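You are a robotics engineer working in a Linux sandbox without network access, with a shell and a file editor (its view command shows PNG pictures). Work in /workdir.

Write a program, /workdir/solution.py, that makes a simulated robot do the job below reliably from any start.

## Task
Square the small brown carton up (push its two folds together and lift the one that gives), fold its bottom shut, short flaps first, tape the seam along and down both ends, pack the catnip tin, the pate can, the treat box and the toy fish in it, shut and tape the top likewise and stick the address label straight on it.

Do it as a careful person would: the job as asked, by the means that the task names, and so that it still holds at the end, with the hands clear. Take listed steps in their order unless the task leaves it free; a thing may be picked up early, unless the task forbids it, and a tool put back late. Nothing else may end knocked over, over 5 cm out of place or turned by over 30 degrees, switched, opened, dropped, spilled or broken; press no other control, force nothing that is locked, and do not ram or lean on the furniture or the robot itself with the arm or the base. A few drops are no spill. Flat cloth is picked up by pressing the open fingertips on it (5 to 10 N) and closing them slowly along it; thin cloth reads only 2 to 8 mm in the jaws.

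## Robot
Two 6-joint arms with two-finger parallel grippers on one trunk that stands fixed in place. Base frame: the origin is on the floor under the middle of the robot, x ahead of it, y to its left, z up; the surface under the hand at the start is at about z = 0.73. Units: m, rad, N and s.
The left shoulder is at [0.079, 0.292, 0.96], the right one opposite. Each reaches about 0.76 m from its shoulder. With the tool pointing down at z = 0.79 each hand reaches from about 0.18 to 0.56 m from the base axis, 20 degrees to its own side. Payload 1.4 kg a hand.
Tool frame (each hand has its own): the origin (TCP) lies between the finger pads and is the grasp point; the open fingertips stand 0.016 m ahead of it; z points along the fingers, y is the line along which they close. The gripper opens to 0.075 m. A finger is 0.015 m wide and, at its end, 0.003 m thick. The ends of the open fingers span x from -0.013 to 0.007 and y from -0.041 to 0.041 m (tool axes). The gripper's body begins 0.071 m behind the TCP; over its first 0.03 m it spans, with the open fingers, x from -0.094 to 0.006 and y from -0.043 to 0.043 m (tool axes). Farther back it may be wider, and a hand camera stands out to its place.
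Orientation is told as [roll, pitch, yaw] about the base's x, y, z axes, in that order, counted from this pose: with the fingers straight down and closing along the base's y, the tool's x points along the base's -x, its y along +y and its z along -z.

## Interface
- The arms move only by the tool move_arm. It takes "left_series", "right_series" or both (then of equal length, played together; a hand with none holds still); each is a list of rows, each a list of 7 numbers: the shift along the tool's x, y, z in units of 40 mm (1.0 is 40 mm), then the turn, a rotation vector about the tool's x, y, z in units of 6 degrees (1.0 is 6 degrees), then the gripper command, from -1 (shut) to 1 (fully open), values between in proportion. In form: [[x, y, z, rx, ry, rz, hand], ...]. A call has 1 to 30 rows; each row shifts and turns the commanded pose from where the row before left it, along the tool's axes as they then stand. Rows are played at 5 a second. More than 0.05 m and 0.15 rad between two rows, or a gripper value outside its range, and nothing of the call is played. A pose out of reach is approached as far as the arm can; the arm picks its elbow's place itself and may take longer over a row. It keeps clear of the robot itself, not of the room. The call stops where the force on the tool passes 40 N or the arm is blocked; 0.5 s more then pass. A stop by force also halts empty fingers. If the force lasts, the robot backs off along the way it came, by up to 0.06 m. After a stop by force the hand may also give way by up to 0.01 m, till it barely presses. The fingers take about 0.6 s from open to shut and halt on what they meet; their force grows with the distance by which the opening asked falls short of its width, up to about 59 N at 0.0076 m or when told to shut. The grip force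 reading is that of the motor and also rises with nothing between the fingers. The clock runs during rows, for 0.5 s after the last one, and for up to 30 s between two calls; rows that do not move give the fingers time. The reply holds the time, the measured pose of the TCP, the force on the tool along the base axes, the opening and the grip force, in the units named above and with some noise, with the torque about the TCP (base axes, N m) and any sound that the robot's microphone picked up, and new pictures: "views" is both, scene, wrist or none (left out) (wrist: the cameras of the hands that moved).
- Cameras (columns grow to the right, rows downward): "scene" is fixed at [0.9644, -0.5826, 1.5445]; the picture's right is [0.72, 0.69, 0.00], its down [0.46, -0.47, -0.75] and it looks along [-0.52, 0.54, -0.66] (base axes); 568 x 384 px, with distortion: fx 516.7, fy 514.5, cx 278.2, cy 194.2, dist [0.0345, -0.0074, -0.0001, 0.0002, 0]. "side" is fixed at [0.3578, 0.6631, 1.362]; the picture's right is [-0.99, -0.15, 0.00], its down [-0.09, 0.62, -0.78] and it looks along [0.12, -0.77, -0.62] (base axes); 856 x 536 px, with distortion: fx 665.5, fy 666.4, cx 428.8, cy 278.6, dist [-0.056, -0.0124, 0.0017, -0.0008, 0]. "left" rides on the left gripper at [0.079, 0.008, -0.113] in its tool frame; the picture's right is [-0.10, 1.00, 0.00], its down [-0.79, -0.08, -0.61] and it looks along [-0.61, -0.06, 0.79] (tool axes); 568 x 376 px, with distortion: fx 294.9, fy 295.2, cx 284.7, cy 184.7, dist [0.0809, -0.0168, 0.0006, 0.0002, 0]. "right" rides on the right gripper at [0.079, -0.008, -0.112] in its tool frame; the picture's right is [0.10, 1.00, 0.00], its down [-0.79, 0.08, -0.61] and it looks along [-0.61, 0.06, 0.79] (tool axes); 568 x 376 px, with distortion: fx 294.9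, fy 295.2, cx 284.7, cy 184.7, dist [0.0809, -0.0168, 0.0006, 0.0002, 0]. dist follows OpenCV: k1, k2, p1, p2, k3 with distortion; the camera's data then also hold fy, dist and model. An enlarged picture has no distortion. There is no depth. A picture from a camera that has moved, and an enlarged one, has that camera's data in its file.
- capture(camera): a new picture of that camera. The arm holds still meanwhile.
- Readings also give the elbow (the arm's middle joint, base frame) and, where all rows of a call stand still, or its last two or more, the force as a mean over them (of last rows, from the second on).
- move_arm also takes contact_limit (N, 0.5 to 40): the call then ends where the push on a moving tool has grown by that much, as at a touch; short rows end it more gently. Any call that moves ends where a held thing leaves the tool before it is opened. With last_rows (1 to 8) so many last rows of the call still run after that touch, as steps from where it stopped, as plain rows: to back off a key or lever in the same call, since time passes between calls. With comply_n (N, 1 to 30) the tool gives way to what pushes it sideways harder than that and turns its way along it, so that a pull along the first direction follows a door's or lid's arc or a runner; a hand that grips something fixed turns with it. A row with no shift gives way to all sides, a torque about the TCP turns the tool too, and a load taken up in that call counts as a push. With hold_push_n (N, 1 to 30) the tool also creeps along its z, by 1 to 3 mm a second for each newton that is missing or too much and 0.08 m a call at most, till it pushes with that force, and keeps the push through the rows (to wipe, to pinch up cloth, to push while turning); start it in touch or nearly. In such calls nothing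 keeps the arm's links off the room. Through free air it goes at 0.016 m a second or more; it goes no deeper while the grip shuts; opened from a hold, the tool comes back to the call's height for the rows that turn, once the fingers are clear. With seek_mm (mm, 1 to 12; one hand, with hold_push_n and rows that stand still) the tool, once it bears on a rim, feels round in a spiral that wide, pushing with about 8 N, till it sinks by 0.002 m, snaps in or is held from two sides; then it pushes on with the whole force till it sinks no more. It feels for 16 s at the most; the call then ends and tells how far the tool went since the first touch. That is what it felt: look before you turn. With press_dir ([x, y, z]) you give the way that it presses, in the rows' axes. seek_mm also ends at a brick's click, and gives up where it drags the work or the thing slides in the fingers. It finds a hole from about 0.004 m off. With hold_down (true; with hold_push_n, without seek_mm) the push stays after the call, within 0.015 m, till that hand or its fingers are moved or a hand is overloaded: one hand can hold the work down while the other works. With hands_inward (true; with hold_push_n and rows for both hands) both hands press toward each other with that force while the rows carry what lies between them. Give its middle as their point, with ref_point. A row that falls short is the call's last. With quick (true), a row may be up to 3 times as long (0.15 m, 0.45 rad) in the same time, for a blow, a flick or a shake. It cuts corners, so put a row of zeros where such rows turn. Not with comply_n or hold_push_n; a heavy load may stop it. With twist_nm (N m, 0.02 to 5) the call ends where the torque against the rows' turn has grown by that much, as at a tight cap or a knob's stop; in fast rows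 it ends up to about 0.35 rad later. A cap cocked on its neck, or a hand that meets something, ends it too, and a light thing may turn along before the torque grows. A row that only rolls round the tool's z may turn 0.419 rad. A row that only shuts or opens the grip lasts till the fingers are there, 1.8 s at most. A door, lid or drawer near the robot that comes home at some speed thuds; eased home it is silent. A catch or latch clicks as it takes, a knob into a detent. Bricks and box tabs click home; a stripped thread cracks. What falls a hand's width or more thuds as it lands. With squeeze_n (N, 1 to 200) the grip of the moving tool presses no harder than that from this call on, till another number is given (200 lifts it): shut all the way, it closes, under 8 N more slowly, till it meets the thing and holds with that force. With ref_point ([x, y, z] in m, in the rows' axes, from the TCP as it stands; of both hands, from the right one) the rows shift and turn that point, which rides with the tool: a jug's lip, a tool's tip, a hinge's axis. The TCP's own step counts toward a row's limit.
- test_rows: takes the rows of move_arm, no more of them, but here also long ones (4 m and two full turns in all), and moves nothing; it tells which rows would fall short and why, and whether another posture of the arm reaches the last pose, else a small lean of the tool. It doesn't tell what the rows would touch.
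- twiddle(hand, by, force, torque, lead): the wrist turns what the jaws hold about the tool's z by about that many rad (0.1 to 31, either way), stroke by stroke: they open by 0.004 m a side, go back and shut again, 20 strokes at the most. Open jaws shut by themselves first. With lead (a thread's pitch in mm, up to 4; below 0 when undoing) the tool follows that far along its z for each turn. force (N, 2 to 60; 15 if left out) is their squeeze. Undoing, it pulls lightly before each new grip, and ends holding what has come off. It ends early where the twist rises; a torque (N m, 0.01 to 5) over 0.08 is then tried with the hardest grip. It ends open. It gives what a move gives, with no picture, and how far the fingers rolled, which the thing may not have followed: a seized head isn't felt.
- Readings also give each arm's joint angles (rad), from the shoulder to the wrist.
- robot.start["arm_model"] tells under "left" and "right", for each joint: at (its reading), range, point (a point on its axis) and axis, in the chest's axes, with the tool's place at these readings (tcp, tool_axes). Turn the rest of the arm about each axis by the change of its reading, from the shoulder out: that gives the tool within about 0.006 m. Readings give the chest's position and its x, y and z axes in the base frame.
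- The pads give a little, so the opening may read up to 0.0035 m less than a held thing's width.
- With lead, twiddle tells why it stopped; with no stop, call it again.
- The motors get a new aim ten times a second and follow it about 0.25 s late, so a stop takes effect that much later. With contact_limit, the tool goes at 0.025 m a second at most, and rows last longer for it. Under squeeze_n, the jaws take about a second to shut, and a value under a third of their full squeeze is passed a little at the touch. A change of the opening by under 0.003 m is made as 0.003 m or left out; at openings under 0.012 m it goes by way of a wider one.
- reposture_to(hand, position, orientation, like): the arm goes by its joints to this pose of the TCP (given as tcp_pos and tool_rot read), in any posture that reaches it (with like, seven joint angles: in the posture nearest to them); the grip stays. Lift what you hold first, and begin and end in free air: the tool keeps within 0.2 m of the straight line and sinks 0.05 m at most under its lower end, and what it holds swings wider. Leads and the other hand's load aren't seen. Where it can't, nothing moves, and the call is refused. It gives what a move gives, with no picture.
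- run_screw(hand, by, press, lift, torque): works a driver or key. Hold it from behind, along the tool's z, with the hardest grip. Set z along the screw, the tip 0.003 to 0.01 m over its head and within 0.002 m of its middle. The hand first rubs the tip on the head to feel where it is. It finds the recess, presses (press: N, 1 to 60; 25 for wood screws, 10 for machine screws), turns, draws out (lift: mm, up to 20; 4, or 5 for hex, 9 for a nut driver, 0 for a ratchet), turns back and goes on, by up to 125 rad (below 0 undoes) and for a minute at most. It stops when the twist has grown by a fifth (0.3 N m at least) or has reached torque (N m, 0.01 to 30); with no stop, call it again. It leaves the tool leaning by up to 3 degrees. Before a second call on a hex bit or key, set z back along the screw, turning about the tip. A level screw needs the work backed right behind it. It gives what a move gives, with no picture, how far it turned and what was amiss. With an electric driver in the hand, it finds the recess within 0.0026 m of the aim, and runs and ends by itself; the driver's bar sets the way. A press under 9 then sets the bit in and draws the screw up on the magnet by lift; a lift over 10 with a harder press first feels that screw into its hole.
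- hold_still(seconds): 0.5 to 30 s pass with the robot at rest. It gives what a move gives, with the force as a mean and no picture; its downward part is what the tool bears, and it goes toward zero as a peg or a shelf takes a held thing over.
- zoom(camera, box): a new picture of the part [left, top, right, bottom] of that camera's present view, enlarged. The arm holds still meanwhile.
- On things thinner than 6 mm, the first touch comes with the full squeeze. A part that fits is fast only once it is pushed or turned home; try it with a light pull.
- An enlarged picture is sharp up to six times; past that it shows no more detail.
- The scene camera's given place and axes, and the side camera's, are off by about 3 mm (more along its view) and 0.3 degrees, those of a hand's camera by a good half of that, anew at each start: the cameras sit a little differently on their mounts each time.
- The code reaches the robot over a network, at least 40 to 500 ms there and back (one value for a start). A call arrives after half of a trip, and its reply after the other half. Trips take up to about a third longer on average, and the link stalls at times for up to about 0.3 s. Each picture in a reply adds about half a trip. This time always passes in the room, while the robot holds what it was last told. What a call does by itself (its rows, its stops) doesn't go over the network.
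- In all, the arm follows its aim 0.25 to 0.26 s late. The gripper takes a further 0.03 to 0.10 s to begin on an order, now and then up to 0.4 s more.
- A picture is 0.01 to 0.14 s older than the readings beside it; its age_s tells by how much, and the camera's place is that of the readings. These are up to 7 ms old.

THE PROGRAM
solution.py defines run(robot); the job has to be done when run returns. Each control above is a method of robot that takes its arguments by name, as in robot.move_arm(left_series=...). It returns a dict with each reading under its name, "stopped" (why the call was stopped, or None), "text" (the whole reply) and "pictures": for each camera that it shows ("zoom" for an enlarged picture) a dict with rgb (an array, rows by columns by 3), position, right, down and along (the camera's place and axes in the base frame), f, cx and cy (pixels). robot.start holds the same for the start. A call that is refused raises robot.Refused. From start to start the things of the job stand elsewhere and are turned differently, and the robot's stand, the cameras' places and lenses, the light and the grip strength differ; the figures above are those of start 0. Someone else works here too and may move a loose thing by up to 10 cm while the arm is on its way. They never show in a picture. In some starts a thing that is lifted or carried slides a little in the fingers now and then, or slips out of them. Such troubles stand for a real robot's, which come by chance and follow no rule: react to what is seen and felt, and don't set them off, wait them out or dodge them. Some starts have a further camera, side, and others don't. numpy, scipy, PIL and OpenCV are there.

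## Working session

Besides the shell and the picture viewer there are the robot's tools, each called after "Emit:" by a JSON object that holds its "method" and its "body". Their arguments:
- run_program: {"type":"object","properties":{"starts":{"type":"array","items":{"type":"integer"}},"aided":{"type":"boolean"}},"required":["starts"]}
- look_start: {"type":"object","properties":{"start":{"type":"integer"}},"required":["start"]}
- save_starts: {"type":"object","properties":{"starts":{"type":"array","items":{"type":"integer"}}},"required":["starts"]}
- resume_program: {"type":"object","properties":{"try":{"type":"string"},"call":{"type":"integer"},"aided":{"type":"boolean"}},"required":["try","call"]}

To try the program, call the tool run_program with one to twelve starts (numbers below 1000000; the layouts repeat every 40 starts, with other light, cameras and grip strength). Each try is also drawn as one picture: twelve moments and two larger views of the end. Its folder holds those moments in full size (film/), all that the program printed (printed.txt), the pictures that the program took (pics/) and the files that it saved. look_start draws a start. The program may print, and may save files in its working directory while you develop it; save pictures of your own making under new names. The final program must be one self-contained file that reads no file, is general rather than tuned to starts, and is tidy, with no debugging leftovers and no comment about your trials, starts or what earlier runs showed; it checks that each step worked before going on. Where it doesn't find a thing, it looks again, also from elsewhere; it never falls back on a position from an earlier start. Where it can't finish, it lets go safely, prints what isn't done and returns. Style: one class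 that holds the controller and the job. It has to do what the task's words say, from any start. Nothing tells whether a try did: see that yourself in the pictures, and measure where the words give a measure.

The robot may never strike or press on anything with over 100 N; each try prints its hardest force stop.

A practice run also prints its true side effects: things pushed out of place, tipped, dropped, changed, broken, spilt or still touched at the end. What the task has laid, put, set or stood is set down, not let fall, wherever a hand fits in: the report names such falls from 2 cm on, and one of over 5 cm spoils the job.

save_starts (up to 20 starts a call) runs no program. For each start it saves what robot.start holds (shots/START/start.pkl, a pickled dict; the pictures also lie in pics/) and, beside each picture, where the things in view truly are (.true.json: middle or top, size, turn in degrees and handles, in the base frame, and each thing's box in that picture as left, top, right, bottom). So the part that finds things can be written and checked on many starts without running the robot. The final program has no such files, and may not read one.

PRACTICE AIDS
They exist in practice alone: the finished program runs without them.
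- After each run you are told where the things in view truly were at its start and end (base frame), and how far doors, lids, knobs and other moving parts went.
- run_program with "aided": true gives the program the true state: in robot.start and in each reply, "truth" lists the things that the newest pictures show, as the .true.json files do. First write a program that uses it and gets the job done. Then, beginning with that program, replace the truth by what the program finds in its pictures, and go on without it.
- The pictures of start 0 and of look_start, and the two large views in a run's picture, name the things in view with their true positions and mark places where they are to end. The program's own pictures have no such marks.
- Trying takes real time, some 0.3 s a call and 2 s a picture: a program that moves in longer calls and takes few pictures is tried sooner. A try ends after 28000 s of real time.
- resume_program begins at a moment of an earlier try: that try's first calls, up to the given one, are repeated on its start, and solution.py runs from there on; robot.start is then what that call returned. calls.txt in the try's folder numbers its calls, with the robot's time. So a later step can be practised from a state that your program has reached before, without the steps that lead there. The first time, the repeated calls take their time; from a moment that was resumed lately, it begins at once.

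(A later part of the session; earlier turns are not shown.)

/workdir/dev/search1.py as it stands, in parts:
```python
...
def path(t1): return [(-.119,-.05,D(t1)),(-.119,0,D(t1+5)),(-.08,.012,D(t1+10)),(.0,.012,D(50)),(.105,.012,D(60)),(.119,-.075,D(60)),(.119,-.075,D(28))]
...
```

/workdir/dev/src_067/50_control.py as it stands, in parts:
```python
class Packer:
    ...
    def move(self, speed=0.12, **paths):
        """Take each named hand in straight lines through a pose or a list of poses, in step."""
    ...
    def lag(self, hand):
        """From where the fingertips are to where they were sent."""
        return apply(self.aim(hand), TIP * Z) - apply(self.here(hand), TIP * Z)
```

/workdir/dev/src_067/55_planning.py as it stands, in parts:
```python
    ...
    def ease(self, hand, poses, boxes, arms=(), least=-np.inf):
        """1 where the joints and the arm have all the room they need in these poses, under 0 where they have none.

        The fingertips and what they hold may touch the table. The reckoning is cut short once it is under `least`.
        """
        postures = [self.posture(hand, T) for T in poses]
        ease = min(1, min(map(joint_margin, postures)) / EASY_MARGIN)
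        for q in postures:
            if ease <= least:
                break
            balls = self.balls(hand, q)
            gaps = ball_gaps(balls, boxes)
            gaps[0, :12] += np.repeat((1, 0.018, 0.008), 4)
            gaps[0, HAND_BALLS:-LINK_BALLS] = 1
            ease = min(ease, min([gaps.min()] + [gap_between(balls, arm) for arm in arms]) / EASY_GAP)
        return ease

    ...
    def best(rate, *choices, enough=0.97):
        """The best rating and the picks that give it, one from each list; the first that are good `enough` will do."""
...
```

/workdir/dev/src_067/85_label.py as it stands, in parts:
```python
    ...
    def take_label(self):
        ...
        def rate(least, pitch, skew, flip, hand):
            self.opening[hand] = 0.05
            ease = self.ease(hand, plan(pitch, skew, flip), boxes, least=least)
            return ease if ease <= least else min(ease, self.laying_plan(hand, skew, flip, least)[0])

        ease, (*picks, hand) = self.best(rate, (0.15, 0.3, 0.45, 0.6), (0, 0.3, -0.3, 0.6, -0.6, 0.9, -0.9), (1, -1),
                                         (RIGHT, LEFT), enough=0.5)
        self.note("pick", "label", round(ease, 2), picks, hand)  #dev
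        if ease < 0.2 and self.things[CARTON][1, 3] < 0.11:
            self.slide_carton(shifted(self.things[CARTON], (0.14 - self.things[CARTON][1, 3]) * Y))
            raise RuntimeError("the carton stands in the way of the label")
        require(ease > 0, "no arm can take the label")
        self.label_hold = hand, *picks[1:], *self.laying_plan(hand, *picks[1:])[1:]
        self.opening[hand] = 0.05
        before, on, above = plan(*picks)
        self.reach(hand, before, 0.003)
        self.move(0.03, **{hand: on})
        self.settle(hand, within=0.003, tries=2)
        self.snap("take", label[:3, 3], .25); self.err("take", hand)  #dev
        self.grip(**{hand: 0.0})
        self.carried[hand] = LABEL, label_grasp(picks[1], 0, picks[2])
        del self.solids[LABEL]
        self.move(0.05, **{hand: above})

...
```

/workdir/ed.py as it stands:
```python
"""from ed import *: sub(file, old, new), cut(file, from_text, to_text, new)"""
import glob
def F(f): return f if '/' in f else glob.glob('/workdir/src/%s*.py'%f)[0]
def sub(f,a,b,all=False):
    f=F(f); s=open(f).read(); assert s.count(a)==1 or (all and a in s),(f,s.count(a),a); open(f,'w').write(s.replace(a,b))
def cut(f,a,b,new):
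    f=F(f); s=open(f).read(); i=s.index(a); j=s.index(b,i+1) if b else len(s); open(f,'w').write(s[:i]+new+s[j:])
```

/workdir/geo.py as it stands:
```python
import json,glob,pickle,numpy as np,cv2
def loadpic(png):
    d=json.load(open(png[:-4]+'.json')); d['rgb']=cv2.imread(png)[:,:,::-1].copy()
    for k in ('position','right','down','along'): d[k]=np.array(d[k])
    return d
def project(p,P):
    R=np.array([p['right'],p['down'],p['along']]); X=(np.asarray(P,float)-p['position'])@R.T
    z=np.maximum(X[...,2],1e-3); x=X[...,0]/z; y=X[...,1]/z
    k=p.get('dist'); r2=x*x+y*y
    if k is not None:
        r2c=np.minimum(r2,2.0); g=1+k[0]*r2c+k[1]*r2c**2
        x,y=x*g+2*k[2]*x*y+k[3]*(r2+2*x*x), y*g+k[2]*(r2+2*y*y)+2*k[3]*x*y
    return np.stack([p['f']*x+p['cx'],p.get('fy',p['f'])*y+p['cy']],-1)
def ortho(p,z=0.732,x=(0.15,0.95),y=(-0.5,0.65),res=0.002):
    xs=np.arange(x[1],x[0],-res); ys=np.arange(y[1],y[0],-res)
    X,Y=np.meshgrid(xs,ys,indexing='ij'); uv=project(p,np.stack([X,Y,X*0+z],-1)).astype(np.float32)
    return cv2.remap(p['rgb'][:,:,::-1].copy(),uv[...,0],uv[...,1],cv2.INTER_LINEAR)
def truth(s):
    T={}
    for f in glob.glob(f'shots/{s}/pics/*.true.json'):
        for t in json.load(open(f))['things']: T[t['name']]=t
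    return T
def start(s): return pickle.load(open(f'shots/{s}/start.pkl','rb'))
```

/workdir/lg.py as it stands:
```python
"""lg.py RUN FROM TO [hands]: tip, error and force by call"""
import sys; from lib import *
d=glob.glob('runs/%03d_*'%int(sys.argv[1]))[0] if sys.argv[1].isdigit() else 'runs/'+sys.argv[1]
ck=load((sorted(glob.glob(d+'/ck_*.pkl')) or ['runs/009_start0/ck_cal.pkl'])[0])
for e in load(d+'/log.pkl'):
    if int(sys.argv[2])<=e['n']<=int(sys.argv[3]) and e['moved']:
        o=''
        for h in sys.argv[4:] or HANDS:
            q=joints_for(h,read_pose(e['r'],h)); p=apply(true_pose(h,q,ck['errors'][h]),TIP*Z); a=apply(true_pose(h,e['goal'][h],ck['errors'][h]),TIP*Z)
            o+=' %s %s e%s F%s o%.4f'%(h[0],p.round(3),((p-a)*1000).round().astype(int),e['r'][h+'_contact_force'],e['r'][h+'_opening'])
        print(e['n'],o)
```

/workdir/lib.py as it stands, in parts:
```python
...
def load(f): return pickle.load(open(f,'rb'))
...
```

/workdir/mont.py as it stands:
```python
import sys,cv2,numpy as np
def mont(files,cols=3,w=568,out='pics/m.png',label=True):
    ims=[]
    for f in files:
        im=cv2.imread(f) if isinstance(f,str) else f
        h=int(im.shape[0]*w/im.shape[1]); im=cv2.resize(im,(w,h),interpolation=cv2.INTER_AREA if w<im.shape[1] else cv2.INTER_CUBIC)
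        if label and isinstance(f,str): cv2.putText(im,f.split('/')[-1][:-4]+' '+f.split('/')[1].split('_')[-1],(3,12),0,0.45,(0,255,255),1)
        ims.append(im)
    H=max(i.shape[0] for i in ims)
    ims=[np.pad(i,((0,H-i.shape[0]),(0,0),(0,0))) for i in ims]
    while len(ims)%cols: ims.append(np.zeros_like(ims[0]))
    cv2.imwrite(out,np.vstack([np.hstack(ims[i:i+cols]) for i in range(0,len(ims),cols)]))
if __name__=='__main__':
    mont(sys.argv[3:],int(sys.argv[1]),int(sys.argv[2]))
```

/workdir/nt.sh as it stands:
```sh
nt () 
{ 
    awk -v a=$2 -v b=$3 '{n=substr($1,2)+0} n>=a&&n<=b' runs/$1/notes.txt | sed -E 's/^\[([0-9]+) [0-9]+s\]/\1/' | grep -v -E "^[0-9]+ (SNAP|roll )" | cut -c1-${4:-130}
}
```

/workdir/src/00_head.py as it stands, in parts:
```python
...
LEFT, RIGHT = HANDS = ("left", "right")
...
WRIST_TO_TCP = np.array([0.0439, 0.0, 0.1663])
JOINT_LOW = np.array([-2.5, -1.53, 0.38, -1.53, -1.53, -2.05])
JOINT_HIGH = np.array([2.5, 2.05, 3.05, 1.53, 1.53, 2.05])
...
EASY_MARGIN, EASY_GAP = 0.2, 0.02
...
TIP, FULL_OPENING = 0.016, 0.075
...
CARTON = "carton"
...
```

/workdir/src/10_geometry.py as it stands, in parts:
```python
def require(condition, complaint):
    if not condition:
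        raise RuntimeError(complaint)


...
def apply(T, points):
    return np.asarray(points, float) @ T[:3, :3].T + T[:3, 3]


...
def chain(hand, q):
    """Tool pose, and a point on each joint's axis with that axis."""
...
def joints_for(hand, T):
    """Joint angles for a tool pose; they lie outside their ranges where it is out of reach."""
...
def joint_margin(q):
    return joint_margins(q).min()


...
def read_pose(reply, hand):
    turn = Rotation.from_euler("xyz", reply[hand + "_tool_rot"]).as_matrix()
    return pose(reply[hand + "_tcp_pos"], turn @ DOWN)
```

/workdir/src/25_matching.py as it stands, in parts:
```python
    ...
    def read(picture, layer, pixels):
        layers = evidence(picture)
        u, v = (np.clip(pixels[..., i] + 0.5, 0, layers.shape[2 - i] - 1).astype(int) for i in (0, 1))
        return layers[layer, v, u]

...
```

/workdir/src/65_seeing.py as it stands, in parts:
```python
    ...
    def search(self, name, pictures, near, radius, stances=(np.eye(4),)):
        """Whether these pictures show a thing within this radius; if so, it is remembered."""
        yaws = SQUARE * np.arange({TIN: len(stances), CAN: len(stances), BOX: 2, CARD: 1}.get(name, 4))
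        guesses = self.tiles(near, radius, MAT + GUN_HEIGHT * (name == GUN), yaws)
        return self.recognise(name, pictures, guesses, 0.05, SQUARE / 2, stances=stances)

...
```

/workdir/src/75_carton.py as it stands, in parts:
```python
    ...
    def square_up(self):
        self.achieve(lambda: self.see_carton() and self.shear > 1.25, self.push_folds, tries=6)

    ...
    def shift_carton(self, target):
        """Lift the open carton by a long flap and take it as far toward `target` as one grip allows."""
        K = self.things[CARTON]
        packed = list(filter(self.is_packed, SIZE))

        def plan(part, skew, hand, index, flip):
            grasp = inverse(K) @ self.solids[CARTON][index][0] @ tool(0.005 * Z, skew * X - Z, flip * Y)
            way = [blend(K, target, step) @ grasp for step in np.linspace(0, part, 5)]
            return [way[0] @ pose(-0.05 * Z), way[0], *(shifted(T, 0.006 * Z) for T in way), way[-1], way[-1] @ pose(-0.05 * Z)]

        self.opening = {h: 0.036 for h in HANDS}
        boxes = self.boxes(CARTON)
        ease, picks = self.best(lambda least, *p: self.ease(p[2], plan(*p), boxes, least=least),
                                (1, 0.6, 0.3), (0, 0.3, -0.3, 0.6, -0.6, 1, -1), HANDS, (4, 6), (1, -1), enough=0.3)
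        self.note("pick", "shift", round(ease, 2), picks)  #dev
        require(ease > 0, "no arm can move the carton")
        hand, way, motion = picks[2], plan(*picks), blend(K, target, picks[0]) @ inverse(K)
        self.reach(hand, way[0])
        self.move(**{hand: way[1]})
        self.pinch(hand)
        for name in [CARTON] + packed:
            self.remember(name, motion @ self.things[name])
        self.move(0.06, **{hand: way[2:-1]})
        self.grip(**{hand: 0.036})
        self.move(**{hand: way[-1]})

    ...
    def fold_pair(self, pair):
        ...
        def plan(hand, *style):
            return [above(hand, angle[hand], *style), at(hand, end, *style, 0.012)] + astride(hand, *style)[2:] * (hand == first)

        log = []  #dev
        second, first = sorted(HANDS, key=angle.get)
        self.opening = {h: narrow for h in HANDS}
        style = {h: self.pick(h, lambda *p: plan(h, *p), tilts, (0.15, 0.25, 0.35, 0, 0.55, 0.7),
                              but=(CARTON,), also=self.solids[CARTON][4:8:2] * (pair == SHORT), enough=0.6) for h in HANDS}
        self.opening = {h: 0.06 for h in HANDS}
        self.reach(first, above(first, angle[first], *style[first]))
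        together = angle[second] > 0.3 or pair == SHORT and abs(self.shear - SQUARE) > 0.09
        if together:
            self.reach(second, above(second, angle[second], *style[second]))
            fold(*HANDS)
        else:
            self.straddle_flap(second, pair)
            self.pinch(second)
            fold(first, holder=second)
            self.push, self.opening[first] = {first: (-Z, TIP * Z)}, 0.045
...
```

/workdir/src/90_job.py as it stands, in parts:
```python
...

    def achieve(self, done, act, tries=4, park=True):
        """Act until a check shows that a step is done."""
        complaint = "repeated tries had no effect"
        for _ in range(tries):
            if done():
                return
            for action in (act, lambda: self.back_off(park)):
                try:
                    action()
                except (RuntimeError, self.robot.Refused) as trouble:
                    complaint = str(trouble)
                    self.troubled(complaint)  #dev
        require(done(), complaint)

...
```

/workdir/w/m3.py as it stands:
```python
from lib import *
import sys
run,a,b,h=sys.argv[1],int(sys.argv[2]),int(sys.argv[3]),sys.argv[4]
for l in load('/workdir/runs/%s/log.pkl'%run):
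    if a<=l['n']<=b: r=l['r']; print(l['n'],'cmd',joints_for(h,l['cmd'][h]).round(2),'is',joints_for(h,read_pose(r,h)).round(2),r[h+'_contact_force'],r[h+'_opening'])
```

```bash
cd /workdir && . ./nt.sh; nt 067_start111 766 870 120 | grep -v -E "held|out |laid"; for d in runs/06[457]_start*; do grep -q "DONE stick" $d/notes.txt && echo "$(echo $d | cut -c6-) $(grep -c 'pick label' $d/notes.txt) $(grep 'pick label' $d/notes.txt | tail -1 | cut -d' ' -f5-) $(grep -E 'see (carton|address)' $d/notes.txt | tail -2 | sed -E 's/.*yaw (-?[0-9]+).*/\1/; s/.*label (\S+).*\] (-?[0-9]+).*/\2 (\1)/' | tr '\n' ' ')"; done; python3 mont.py 4 400 $(ls runs/067_start111/s0[89]*{take,hang,laid,out}_side.jpg)
```

```text
766 DONE put_gun_back real 2953 cpu 212
768 see carton 0.72 [0.38  0.066 0.784] yaw 33 up 1 shear 90 [90. 96. 90. 94.]
771 see address label 0.88 [ 0.478 -0.064] -20
771 pick label 0.3 [0.6, 0.9, 1] right
782 take right tip [ 0.428 -0.071  0.828] err mm [-2.2  1.5 14.9] deg [ 1.8 -1.7  0.8] F [-19.0, -14.8, 16.1] open 0.049
785 pick lay 0.6 [0.363 0.091 0.837] [0.3, 0.0, 0]
806 see carton 0.73 [0.381 0.068 0.784] yaw 33 up 1 shear 90 [90. 96. 90. 94.]
806 see address label 0.46 [0.401 0.126] 32
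809 see address label 0.86 [ 0.478 -0.063] -21
811 see carton 0.69 [0.38  0.068 0.784] yaw 33 up 1 shear 90 [90. 96. 90. 94.]
814 see address label 0.87 [ 0.478 -0.063] -21
814 pick label 0.25 [0.6, 0.9, 1] right
824 take right tip [ 0.435 -0.071  0.83 ] err mm [ 4.7  0.5 16.4] deg [ 1.8 -2.6 -0.6] F [-7.0, -6.8, 11.0] open 0.0489
827 pick lay 0.6 [0.364 0.093 0.837] [0.3, 0.0, 0]
848 see carton 0.7 [0.38  0.069 0.784] yaw 33 up 1 shear 90 [90. 96. 90. 94.]
848 see address label 0.38 [0.361 0.01 ] 33
851 see address label 0.87 [ 0.478 -0.063] -21
853 see carton 0.71 [0.38  0.069 0.784] yaw 33 up 1 shear 90 [90. 96. 90. 94.]
856 see address label 0.87 [ 0.478 -0.063] -20
856 pick label 0.3 [0.6, 0.9, 1] right
866 take right tip [ 0.433 -0.07   0.83 ] err mm [ 3.2  1.6 16.6] deg [ 1.8 -2.7 -0.4] F [-8.3, -6.8, 10.4] open 0.0491
869 pick lay 0.6 [0.364 0.094 0.837] [0.3, 0.0, 0]
064_start13 1 0.67 [0.15, 0.6, 1] right 25 24 (0.83) 
064_start22 1 0.68 [0.15, 0.3, 1] right 24 25 (0.74) 
064_start8 1 0.68 [0.15, -0.3, -1] right 24 23 (0.83) 
065_start11 1 0.67 [0.45, 0.3, -1] right 25 23 (0.87) 
065_start25 1 0.73 [0.45, 0, -1] right 25 26 (0.77) 
065_start29 1 0.64 [0.15, 0.6, 1] right 17 20 (0.74) 
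065_start33 1 0.68 [0.15, 0.9, 1] right 23 24 (0.86) 
065_start35 1 0.69 [0.3, 0.6, -1] right 24 25 (0.85) 
065_start42 1 0.79 [0.15, 0, 1] right 25 22 (0.77) 
065_start43 1 0.89 [0.45, 0.6, -1] right 24 26 (0.91) 
065_start47 1 0.74 [0.15, -0.6, -1] right 25 24 (0.92) 
065_start50 1 0.74 [0.15, 0.6, 1] right 25 26 (0.89) 
067_start111 4 0.25 [0.6, 0.9, 1] right 34 39 (0.73) 
067_start12 1 0.86 [0.3, 0.3, -1] right 24 25 (0.87) 
067_start14 1 0.76 [0.15, -0.3, -1] right 24 24 (0.89) 
067_start16 1 0.57 [0.45, 0, 1] left 21 22 (0.82) 
067_start18 1 0.72 [0.15, 0, 1] right 21 20 (0.76) 
067_start19 1 0.66 [0.15, 0.9, 1] right 24 25 (0.87) 
067_start5 1 0.82 [0.15, 0.3, 1] right 25 25 (0.82) 
067_start95 1 0.54 [0.3, 0.9, 1] right 32 32 (0.86) 
```

View /workdir/pics/m.png

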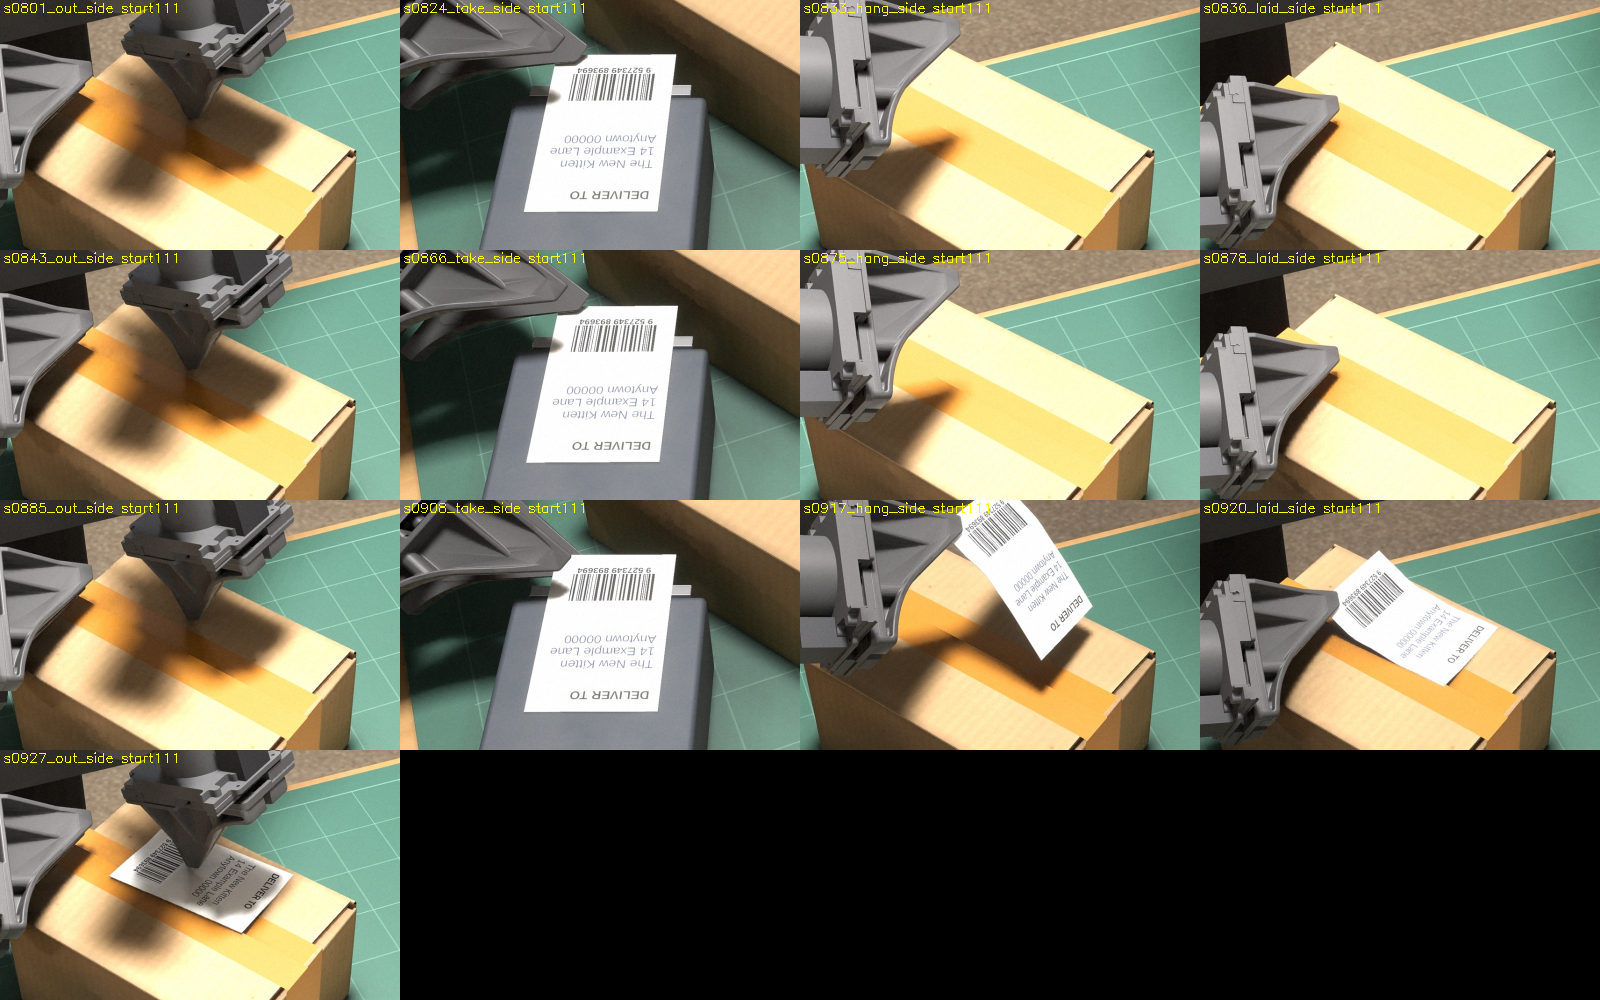

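```bash
cd /workdir && python3 lg.py 067_start111 772 785 right | cut -c1-200; ./r w/m3.py 067_start111 776 780 right;  python3 lg.py 067_start111 900 909 right | cut -c1-200; python3 mont.py 2 700 runs/067_start111/s078*take* runs/067_start111/s090*take*
```

```text
772  r [ 0.409 -0.087  0.859] e[13  6 46] F[1.1, -0.1, 1.7] o0.0498
773  r [ 0.387 -0.096  0.79 ] e[ -9  -4 -23] F[1.2, -0.8, 3.1] o0.0498
774  r [ 0.39  -0.094  0.798] e[ -6  -1 -15] F[2.0, -0.5, -1.1] o0.0498
775  r [ 0.391 -0.093  0.806] e[-5  0 -7] F[2.6, -0.2, -1.6] o0.0498
776  r [ 0.39  -0.092  0.807] e[-6  1 -7] F[2.0, -0.3, -0.2] o0.0498
777  r [ 0.427 -0.069  0.83 ] e[-4  3 16] F[-8.3, -5.9, 1.6] o0.0496
778  r [ 0.427 -0.069  0.828] e[-3  3 15] F[-13.5, -9.3, 10.0] o0.0493
779  r [ 0.428 -0.07   0.828] e[-3  3 14] F[-19.0, -14.8, 16.1] o0.0491
783  r [ 0.441 -0.067  0.811] e[10  5 -2] F[-1.0, -1.4, 3.5] o0.0000
784  r [ 0.435 -0.073  0.906] e[ 5 -1  3] F[1.2, 0.5, -2.1] o0.0000
785  r [ 0.434 -0.074  0.904] e[ 4 -2  0] F[0.8, 1.0, -1.9] o0.0000
776 cmd [ 0.29  0.8   2.69 -1.53  0.37  1.98] is [ 0.28  0.82  2.68 -1.4   0.37  1.99] [2.0, -0.3, -0.2] 0.0498
777 cmd [ 0.32  0.8   2.52 -1.32  0.32  2.02] is [ 0.32  0.81  2.55 -1.37  0.34  2.01] [-8.3, -5.9, 1.6] 0.0496
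778 cmd [ 0.33  0.84  2.49 -1.28  0.3   2.02] is [ 0.31  0.81  2.54 -1.36  0.34  2.02] [-13.5, -9.3, 10.0] 0.0493
779 cmd [ 0.33  0.87  2.47 -1.26  0.28  2.02] is [ 0.31  0.82  2.54 -1.36  0.35  2.02] [-19.0, -14.8, 16.1] 0.0491
900  r [ 0.382 -0.094  0.786] e[-14  -2 -27] F[2.9, -0.4, 2.7] o0.0504
901  r [ 0.385 -0.092  0.793] e[-11  -1 -20] F[2.4, -0.7, -0.4] o0.0504
902  r [ 0.39  -0.092  0.804] e[-6  0 -9] F[1.5, 0.8, -0.6] o0.0504
903  r [ 0.391 -0.092  0.804] e[-5 -1 -9] F[1.4, 0.4, -0.7] o0.0504
904  r [ 0.433 -0.068  0.83 ] e[ 3  3 16] F[-1.4, -1.0, -1.6] o0.0504
905  r [ 0.432 -0.068  0.818] e[1 3 5] F[-1.3, -0.9, 2.1] o0.0504
906  r [ 0.43  -0.07   0.809] e[ 0  1 -4] F[-0.6, 0.0, 1.8] o0.0504
909  r [ 0.431 -0.069  0.819] e[1 3 6] F[-3.2, -1.7, 4.3] o0.0000
```

View /workdir/pics/m.png

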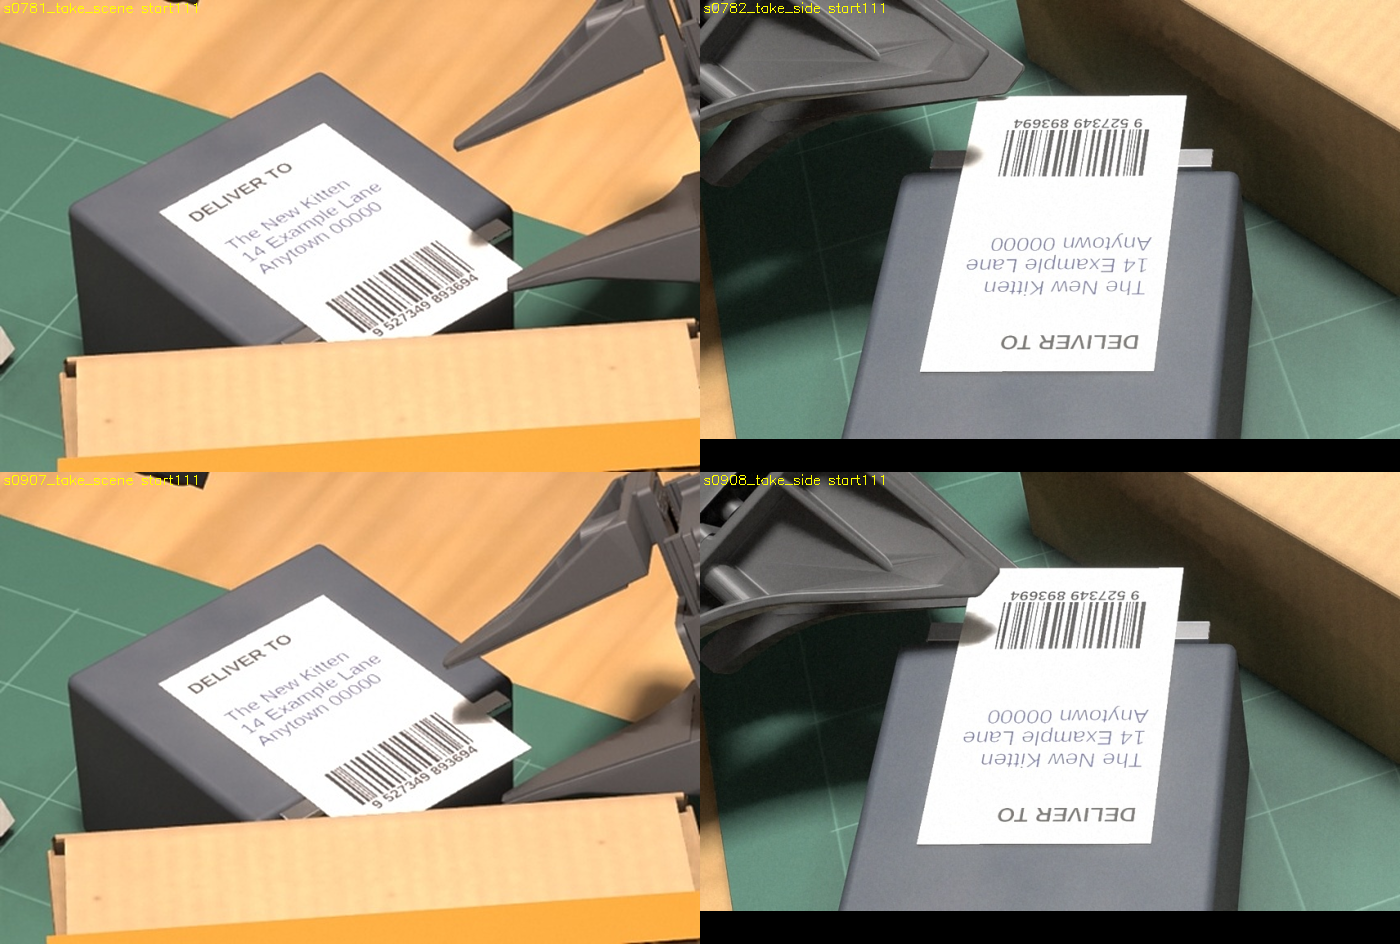

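```bash
cd /workdir && cat w/m3.py; cat > w/n4.py <<'EOF'
import sys,glob,pickle
from lib import *
import geo
st=geo.start(31); 
for h in HANDS: print([np.round(j['range'],2).tolist() for j in (st['arm_model'][h]['joints'] if 'joints' in st['arm_model'][h] else [v for v in st['arm_model'][h].values() if isinstance(v,dict)])])
L=pickle.load(open('runs/067_start111/log.pkl','rb'))
for e in L:
    if 772<=e['n']<=778: print(e['n'],'goal',e['goal'][RIGHT].round(2),'cmd',joints_for(RIGHT,e['cmd'][RIGHT]).round(2),'is',joints_for(RIGHT,read_pose(e['r'],RIGHT)).round(2),e['r']['right_joint angles'],[l for l in e['r']['text'].split('\n') if 'joints allow' in l and 'right' in l][:1] if e['n']==776 else '')
EOF
./r w/n4.py; grep -E "calibration" runs/067_start111/notes.txt | cut -c1-130; grep -E "^\[77[0-9]" runs/067_start111/notes.txt | cut -c1-300
```

```text
from lib import *
import sys
run,a,b,h=sys.argv[1],int(sys.argv[2]),int(sys.argv[3]),sys.argv[4]
for l in load('/workdir/runs/%s/log.pkl'%run):
    if a<=l['n']<=b: r=l['r']; print(l['n'],'cmd',joints_for(h,l['cmd'][h]).round(2),'is',joints_for(h,read_pose(r,h)).round(2),r[h+'_contact_force'],r[h+'_opening'])
[]
[]
772 goal [ 0.28  0.85  2.67 -1.48  0.36  1.99] cmd [ 0.28  0.86  2.68 -1.5   0.35  2.01] is [ 0.28  0.69  2.67 -1.41  0.37  1.99] [0.276, 0.693, 0.0, 2.672, -1.408, 1.204, 1.988] 
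773 goal [ 0.28  0.85  2.67 -1.48  0.36  1.99] cmd [ 0.28  0.86  2.68 -1.5   0.35  2.01] is [ 0.28  0.86  2.68 -1.39  0.36  1.99] [0.276, 0.855, 0.0, 2.677, -1.391, 1.211, 1.988] 
774 goal [ 0.28  0.85  2.67 -1.48  0.36  1.99] cmd [ 0.29  0.82  2.69 -1.53  0.37  2.01] is [ 0.28  0.84  2.68 -1.4   0.37  1.99] [0.278, 0.84, 0.0, 2.677, -1.396, 1.206, 1.995] 
775 goal [ 0.28  0.85  2.67 -1.48  0.36  1.99] cmd [ 0.29  0.8   2.69 -1.53  0.37  2.01] is [ 0.28  0.82  2.68 -1.39  0.37  2.  ] [0.278, 0.819, 0.0, 2.679, -1.398, 1.199, 1.998] 
776 goal [ 0.28  0.85  2.67 -1.48  0.36  1.99] cmd [ 0.29  0.8   2.69 -1.53  0.37  1.98] is [ 0.28  0.82  2.68 -1.4   0.37  1.99] [0.278, 0.815, 0.0, 2.683, -1.398, 1.199, 1.988] ["right joints allow a turn about the tool's z of: [0.0, -3.84]"]
777 goal [ 0.31  0.84  2.52 -1.33  0.33  2.01] cmd [ 0.32  0.8   2.52 -1.32  0.32  2.02] is [ 0.32  0.81  2.55 -1.37  0.34  2.01] [0.316, 0.815, 0.0, 2.545, -1.372, 1.23, 2.007] 
778 goal [ 0.31  0.84  2.52 -1.33  0.33  2.01] cmd [ 0.33  0.84  2.49 -1.28  0.3   2.02] is [ 0.31  0.81  2.54 -1.36  0.34  2.02] [0.314, 0.815, 0.0, 2.541, -1.361, 1.227, 2.016] 
[42 90s] calibration left 12 [   5.    2.    3.   45.  -38.    3.   13.   -1.    0.    5.  -15.    6.   -3.    2.    0. -170.] [-0
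[42 90s] calibration right 10 [ -7.   6. -19. -90. -32. -50. -25.  11.   3.  -5. -15.  15.  -9.  -6.   2. 463.] [-0.004  0.002  0.
[771 1962s] see address label 0.88 [ 0.478 -0.064] -20
[771 1962s] pick label 0.3 [0.6, 0.9, 1] right
```

```bash
cd /workdir && cat > w/n4.py <<'EOF'
import sys,glob,pickle
from lib import *
import geo
st=geo.start(31); m=st['arm_model']['right']; print(type(m), list(m.keys())); print(m.get('range') or [j['range'] for v in m.values() if isinstance(v,list) for j in v if isinstance(j,dict)])
for d in sorted(glob.glob('runs/06[4-9]_start*')):
    L=pickle.load(open(d+'/log.pkl','rb')); E=load(d+'/ck_2.pkl')['errors'] if os.path.exists(d+'/ck_2.pkl') else None
    for h in HANDS:
        A=np.array([[joints_for(h,e['cmd'][h])[3],joints_for(h,read_pose(e['r'],h))[3],joints_for(h,read_pose(e['r'],h))[4],joints_for(h,read_pose(e['r'],h))[5],e['n']] for e in L])
        i=A[:,0].argmin(); j=A[:,1].argmin()
        if A[i,0]<-1.3: print(d[5:],h,'min cmd',A[i].round(2),'min is',A[j,1].round(2),'offset',E and E[h][3].round(2))
        i=A[:,0].argmax()
        if A[i,0]>1.52 and A[:,1].max()<1.5: print(d[5:],h,'MAX cmd',A[i].round(2),A[:,1].max().round(2),'offset',E and E[h][3].round(2))
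EOF
sed -i 's/^import sys,glob,pickle/import sys,glob,pickle,os/' w/n4.py; ./r w/n4.py
```

```text
<class 'dict'> ['at', 'range', 'point', 'axis', 'slides', 'tcp', 'tool_axes']
[[-2.58309, 3.01942], [-1.53589, 2.05949], [0.0, 0.0], [0.03491, 3.05433], [-1.53589, 1.53589], [0.03491, 3.10669], [-2.05949, 2.05949]]
064_start13 left min cmd [ -1.38  -1.26  -0.28  -0.12 697.  ] min is -1.27 offset 0.03
064_start22 right min cmd [ -1.47  -1.42   1.09   1.34 821.  ] min is -1.42 offset -0.05
064_start26 left min cmd [ -1.41  -1.28  -0.42  -0.13 769.  ] min is -1.28 offset -0.0
064_start3 left min cmd [ -1.31  -1.14  -0.31  -0.08 777.  ] min is -1.14 offset 0.06
064_start6 left min cmd [ -1.38  -1.26  -0.46  -0.16 692.  ] min is -1.26 offset 0.04
064_start8 left min cmd [ -1.38  -1.22  -0.4   -0.08 753.  ] min is -1.22 offset -0.06
065_start11 left min cmd [ -1.37  -1.21  -0.33  -0.06 685.  ] min is -1.21 offset -0.06
065_start11 right min cmd [ -1.38  -1.24  -0.56  -0.91 746.  ] min is -1.37 offset 0.05
065_start25 left min cmd [ -1.36  -1.2   -0.37  -0.11 716.  ] min is -1.2 offset -0.05
065_start25 right min cmd [ -1.31  -1.03  -0.41  -0.93 816.  ] min is -1.3 offset 0.01
065_start29 left min cmd [ -1.39  -1.28  -0.28  -0.11 660.  ] min is -1.28 offset 0.05
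065_start29 right min cmd [ -1.41  -1.39   0.98   1.48 760.  ] min is -1.39 offset 0.04
065_start33 left min cmd [ -1.35  -1.2   -0.32  -0.05 742.  ] min is -1.22 offset 0.01
065_start33 right min cmd [ -1.3   -1.28   1.19   1.44 805.  ] min is -1.3 offset -0.06
065_start35 left min cmd [ -1.33  -1.19  -0.37  -0.09 651.  ] min is -1.21 offset -0.01
065_start35 right min cmd [ -1.41  -1.1   -0.36  -0.88 716.  ] min is -1.38 offset 0.01
065_start42 left min cmd [ -1.37  -1.21  -0.35  -0.1  763.  ] min is -1.21 offset -0.03
065_start42 right min cmd [ -1.32  -1.31   0.94   1.45 828.  ] min is -1.31 offset -0.06
065_start43 left min cmd [ -1.44  -1.3   -0.32  -0.12 689.  ] min is -1.3 offset 0.06
065_start43 right min cmd [ -1.32  -1.31  -0.39  -1.09 756.  ] min is -1.31 offset 0.01
065_start47 left min cmd [ -1.35  -1.25  -0.32  -0.13 662.  ] min is -1.25 offset 0.01
065_start50 left min cmd [ -1.42  -1.27  -0.36  -0.11 693.  ] min is -1.29 offset 0.13
065_start50 right min cmd [ -1.38  -1.35   0.81   1.53 757.  ] min is -1.36 offset -0.01
067_start111 left min cmd [ -1.36  -1.23   0.04  -0.12 705.  ] min is -1.23 offset 0.04
067_start111 right min cmd [ -1.53  -1.4    0.36   1.99 859.  ] min is -1.41 offset -0.09
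067_start12 left min cmd [ -1.4   -1.26  -0.34  -0.1  641.  ] min is -1.26 offset 0.0
067_start12 right min cmd [ -1.36  -1.04  -0.42  -0.92 706.  ] min is -1.33 offset 0.04
067_start14 left min cmd [ -1.37  -1.22  -0.37  -0.11 676.  ] min is -1.22 offset -0.0
067_start18 left min cmd [ -1.34  -1.2   -0.41  -0.09 670.  ] min is -1.23 offset -0.02
067_start19 left min cmd [ -1.36  -1.2   -0.43  -0.08 782.  ] min is -1.2 offset -0.04
067_start19 right min cmd [ -1.32  -1.28   1.29   1.42 846.  ] min is -1.3 offset 0.03
067_start5 left min cmd [ -1.31  -1.19  -0.36  -0.1  623.  ] min is -1.19 offset -0.04
067_start95 left min cmd [ -1.34  -1.22  -0.02  -0.15 657.  ] min is -1.22 offset -0.01
067_start95 right min cmd [ -1.47  -1.42   1.02   1.5  726.  ] min is -1.43 offset -0.06
```

```bash
cd /workdir && cat > /tmp/e.py <<'EOF'
from ed import *
sub('00','JOINT_LOW = np.array([-2.5, -1.53, 0.38, -1.53,','JOINT_LOW = np.array([-2.5, -1.53, 0.38, -1.5,')
sub('55','''        ease = min(1, min(map(joint_margin, postures)) / EASY_MARGIN)
''','''        offsets = self.errors[hand][:6] * (0, 0, 0, 1, 1, 1)
        ease = min(1, min(joint_margin(q + offset) for q in postures for offset in (0, offsets)) / EASY_MARGIN)
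''')
sub('85','if ease < 0.2 and','if ease < 0.45 and')
sub('85','''        self.move(0.03, **{hand: on})
''','''        self.move(0.03, **{hand: on})
        require(np.linalg.norm(self.lag(hand)) < 0.012, "the fingers do not get round the label")
''')
sub('75','''        self.opening = {h: 0.036 for h in HANDS}
        boxes = self.boxes(CARTON)
        ease, picks = self.best(lambda least, *p: self.ease(p[2]''','''        self.opening = {h: 0.06 for h in HANDS}
        boxes = self.boxes(CARTON)
        ease, picks = self.best(lambda least, *p: self.ease(p[2]''')
sub('90','tries=4, park=True','tries=6, park=True')
for f in ('70','75'): sub(f,', tries=6','',all=True)
EOF
./r /tmp/e.py; grep -h " take " runs/06[457]_start*/notes.txt | grep -v SNAP | sed -E 's/.*err mm//; s/deg.*//' | tr '\n' ' '; cat > w/n5.py <<'EOF'
import sys,glob,pickle,re
from lib import *
out=[]
for d in sorted(glob.glob('runs/06[457]_start*')):
    N=open(d+'/notes.txt').read(); m=re.search(r'\[(\d+) \d+s\] take (\w+)',N)
    if not m: continue
    L=[e for e in load(d+'/log.pkl') if int(m[1])-9<e['n']<int(m[1])]; h=m[2]
    k=max(i for i in range(1,len(L)) if not np.allclose(L[i]['goal'][h],L[i-1]['goal'][h])); e=L[k]
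    out.append(str((1000*(apply(read_pose(e['r'],h),TIP*Z)-apply(chain(h,e['goal'][h])[0],TIP*Z))).round().astype(int)))
print(' '.join(out))
EOF
echo; ./r w/n5.py
```

```text
[887 1873s] TROUBLE no arm can take the label require < take_label < lay_label < achieve  [ 0.3 -1.1 -0.6]   [-0.   0.1  1.7]  [601 1300s] TEXT right hand out of reach, approached as far as the arm can: row 1 (row 1: the arm can't take that pose from this posture; short by 0.0 m and 0.052 rad)  [0.2 0.9 2.6]   [-0.1 -0.5  0.9]   [-0.6  0.5 -1.5]   [ 0.5 -0.9  0.5]   [-0.4 -1.5 -0.6]   [-0.3 -1.9 -0.4]   [-0.9 -1.4 -0.1]   [-2.2  1.5 14.9]   [ 4.7  0.5 16.4]   [ 3.2  1.6 16.6]   [-1.2  2.1 -3.3]   [ 0.  -0.8 -0.7]   [ 0.  -0.5 -1.2]   [ 1.2  0.  -1.8]   [-1.   1.5  0.7]   [ 0.2 -2.2  0.5]   [-1.   0.6  1.4]   [-1.1 -0.6  2. ]  
[ 1 -1  2] [ 0 -1  1] [0 2 2] [0 1 1] [1 0 4] [1 0 0] [ 0 -3 -1] [ 0 -3 -1] [-1  0 -1] [-3  3 16] [ 1 -2  4] [-1 -3  3] [2 3 4] [-1  3  1] [ 0 -1  0] [-1  2  1] [-1  0  1]
```

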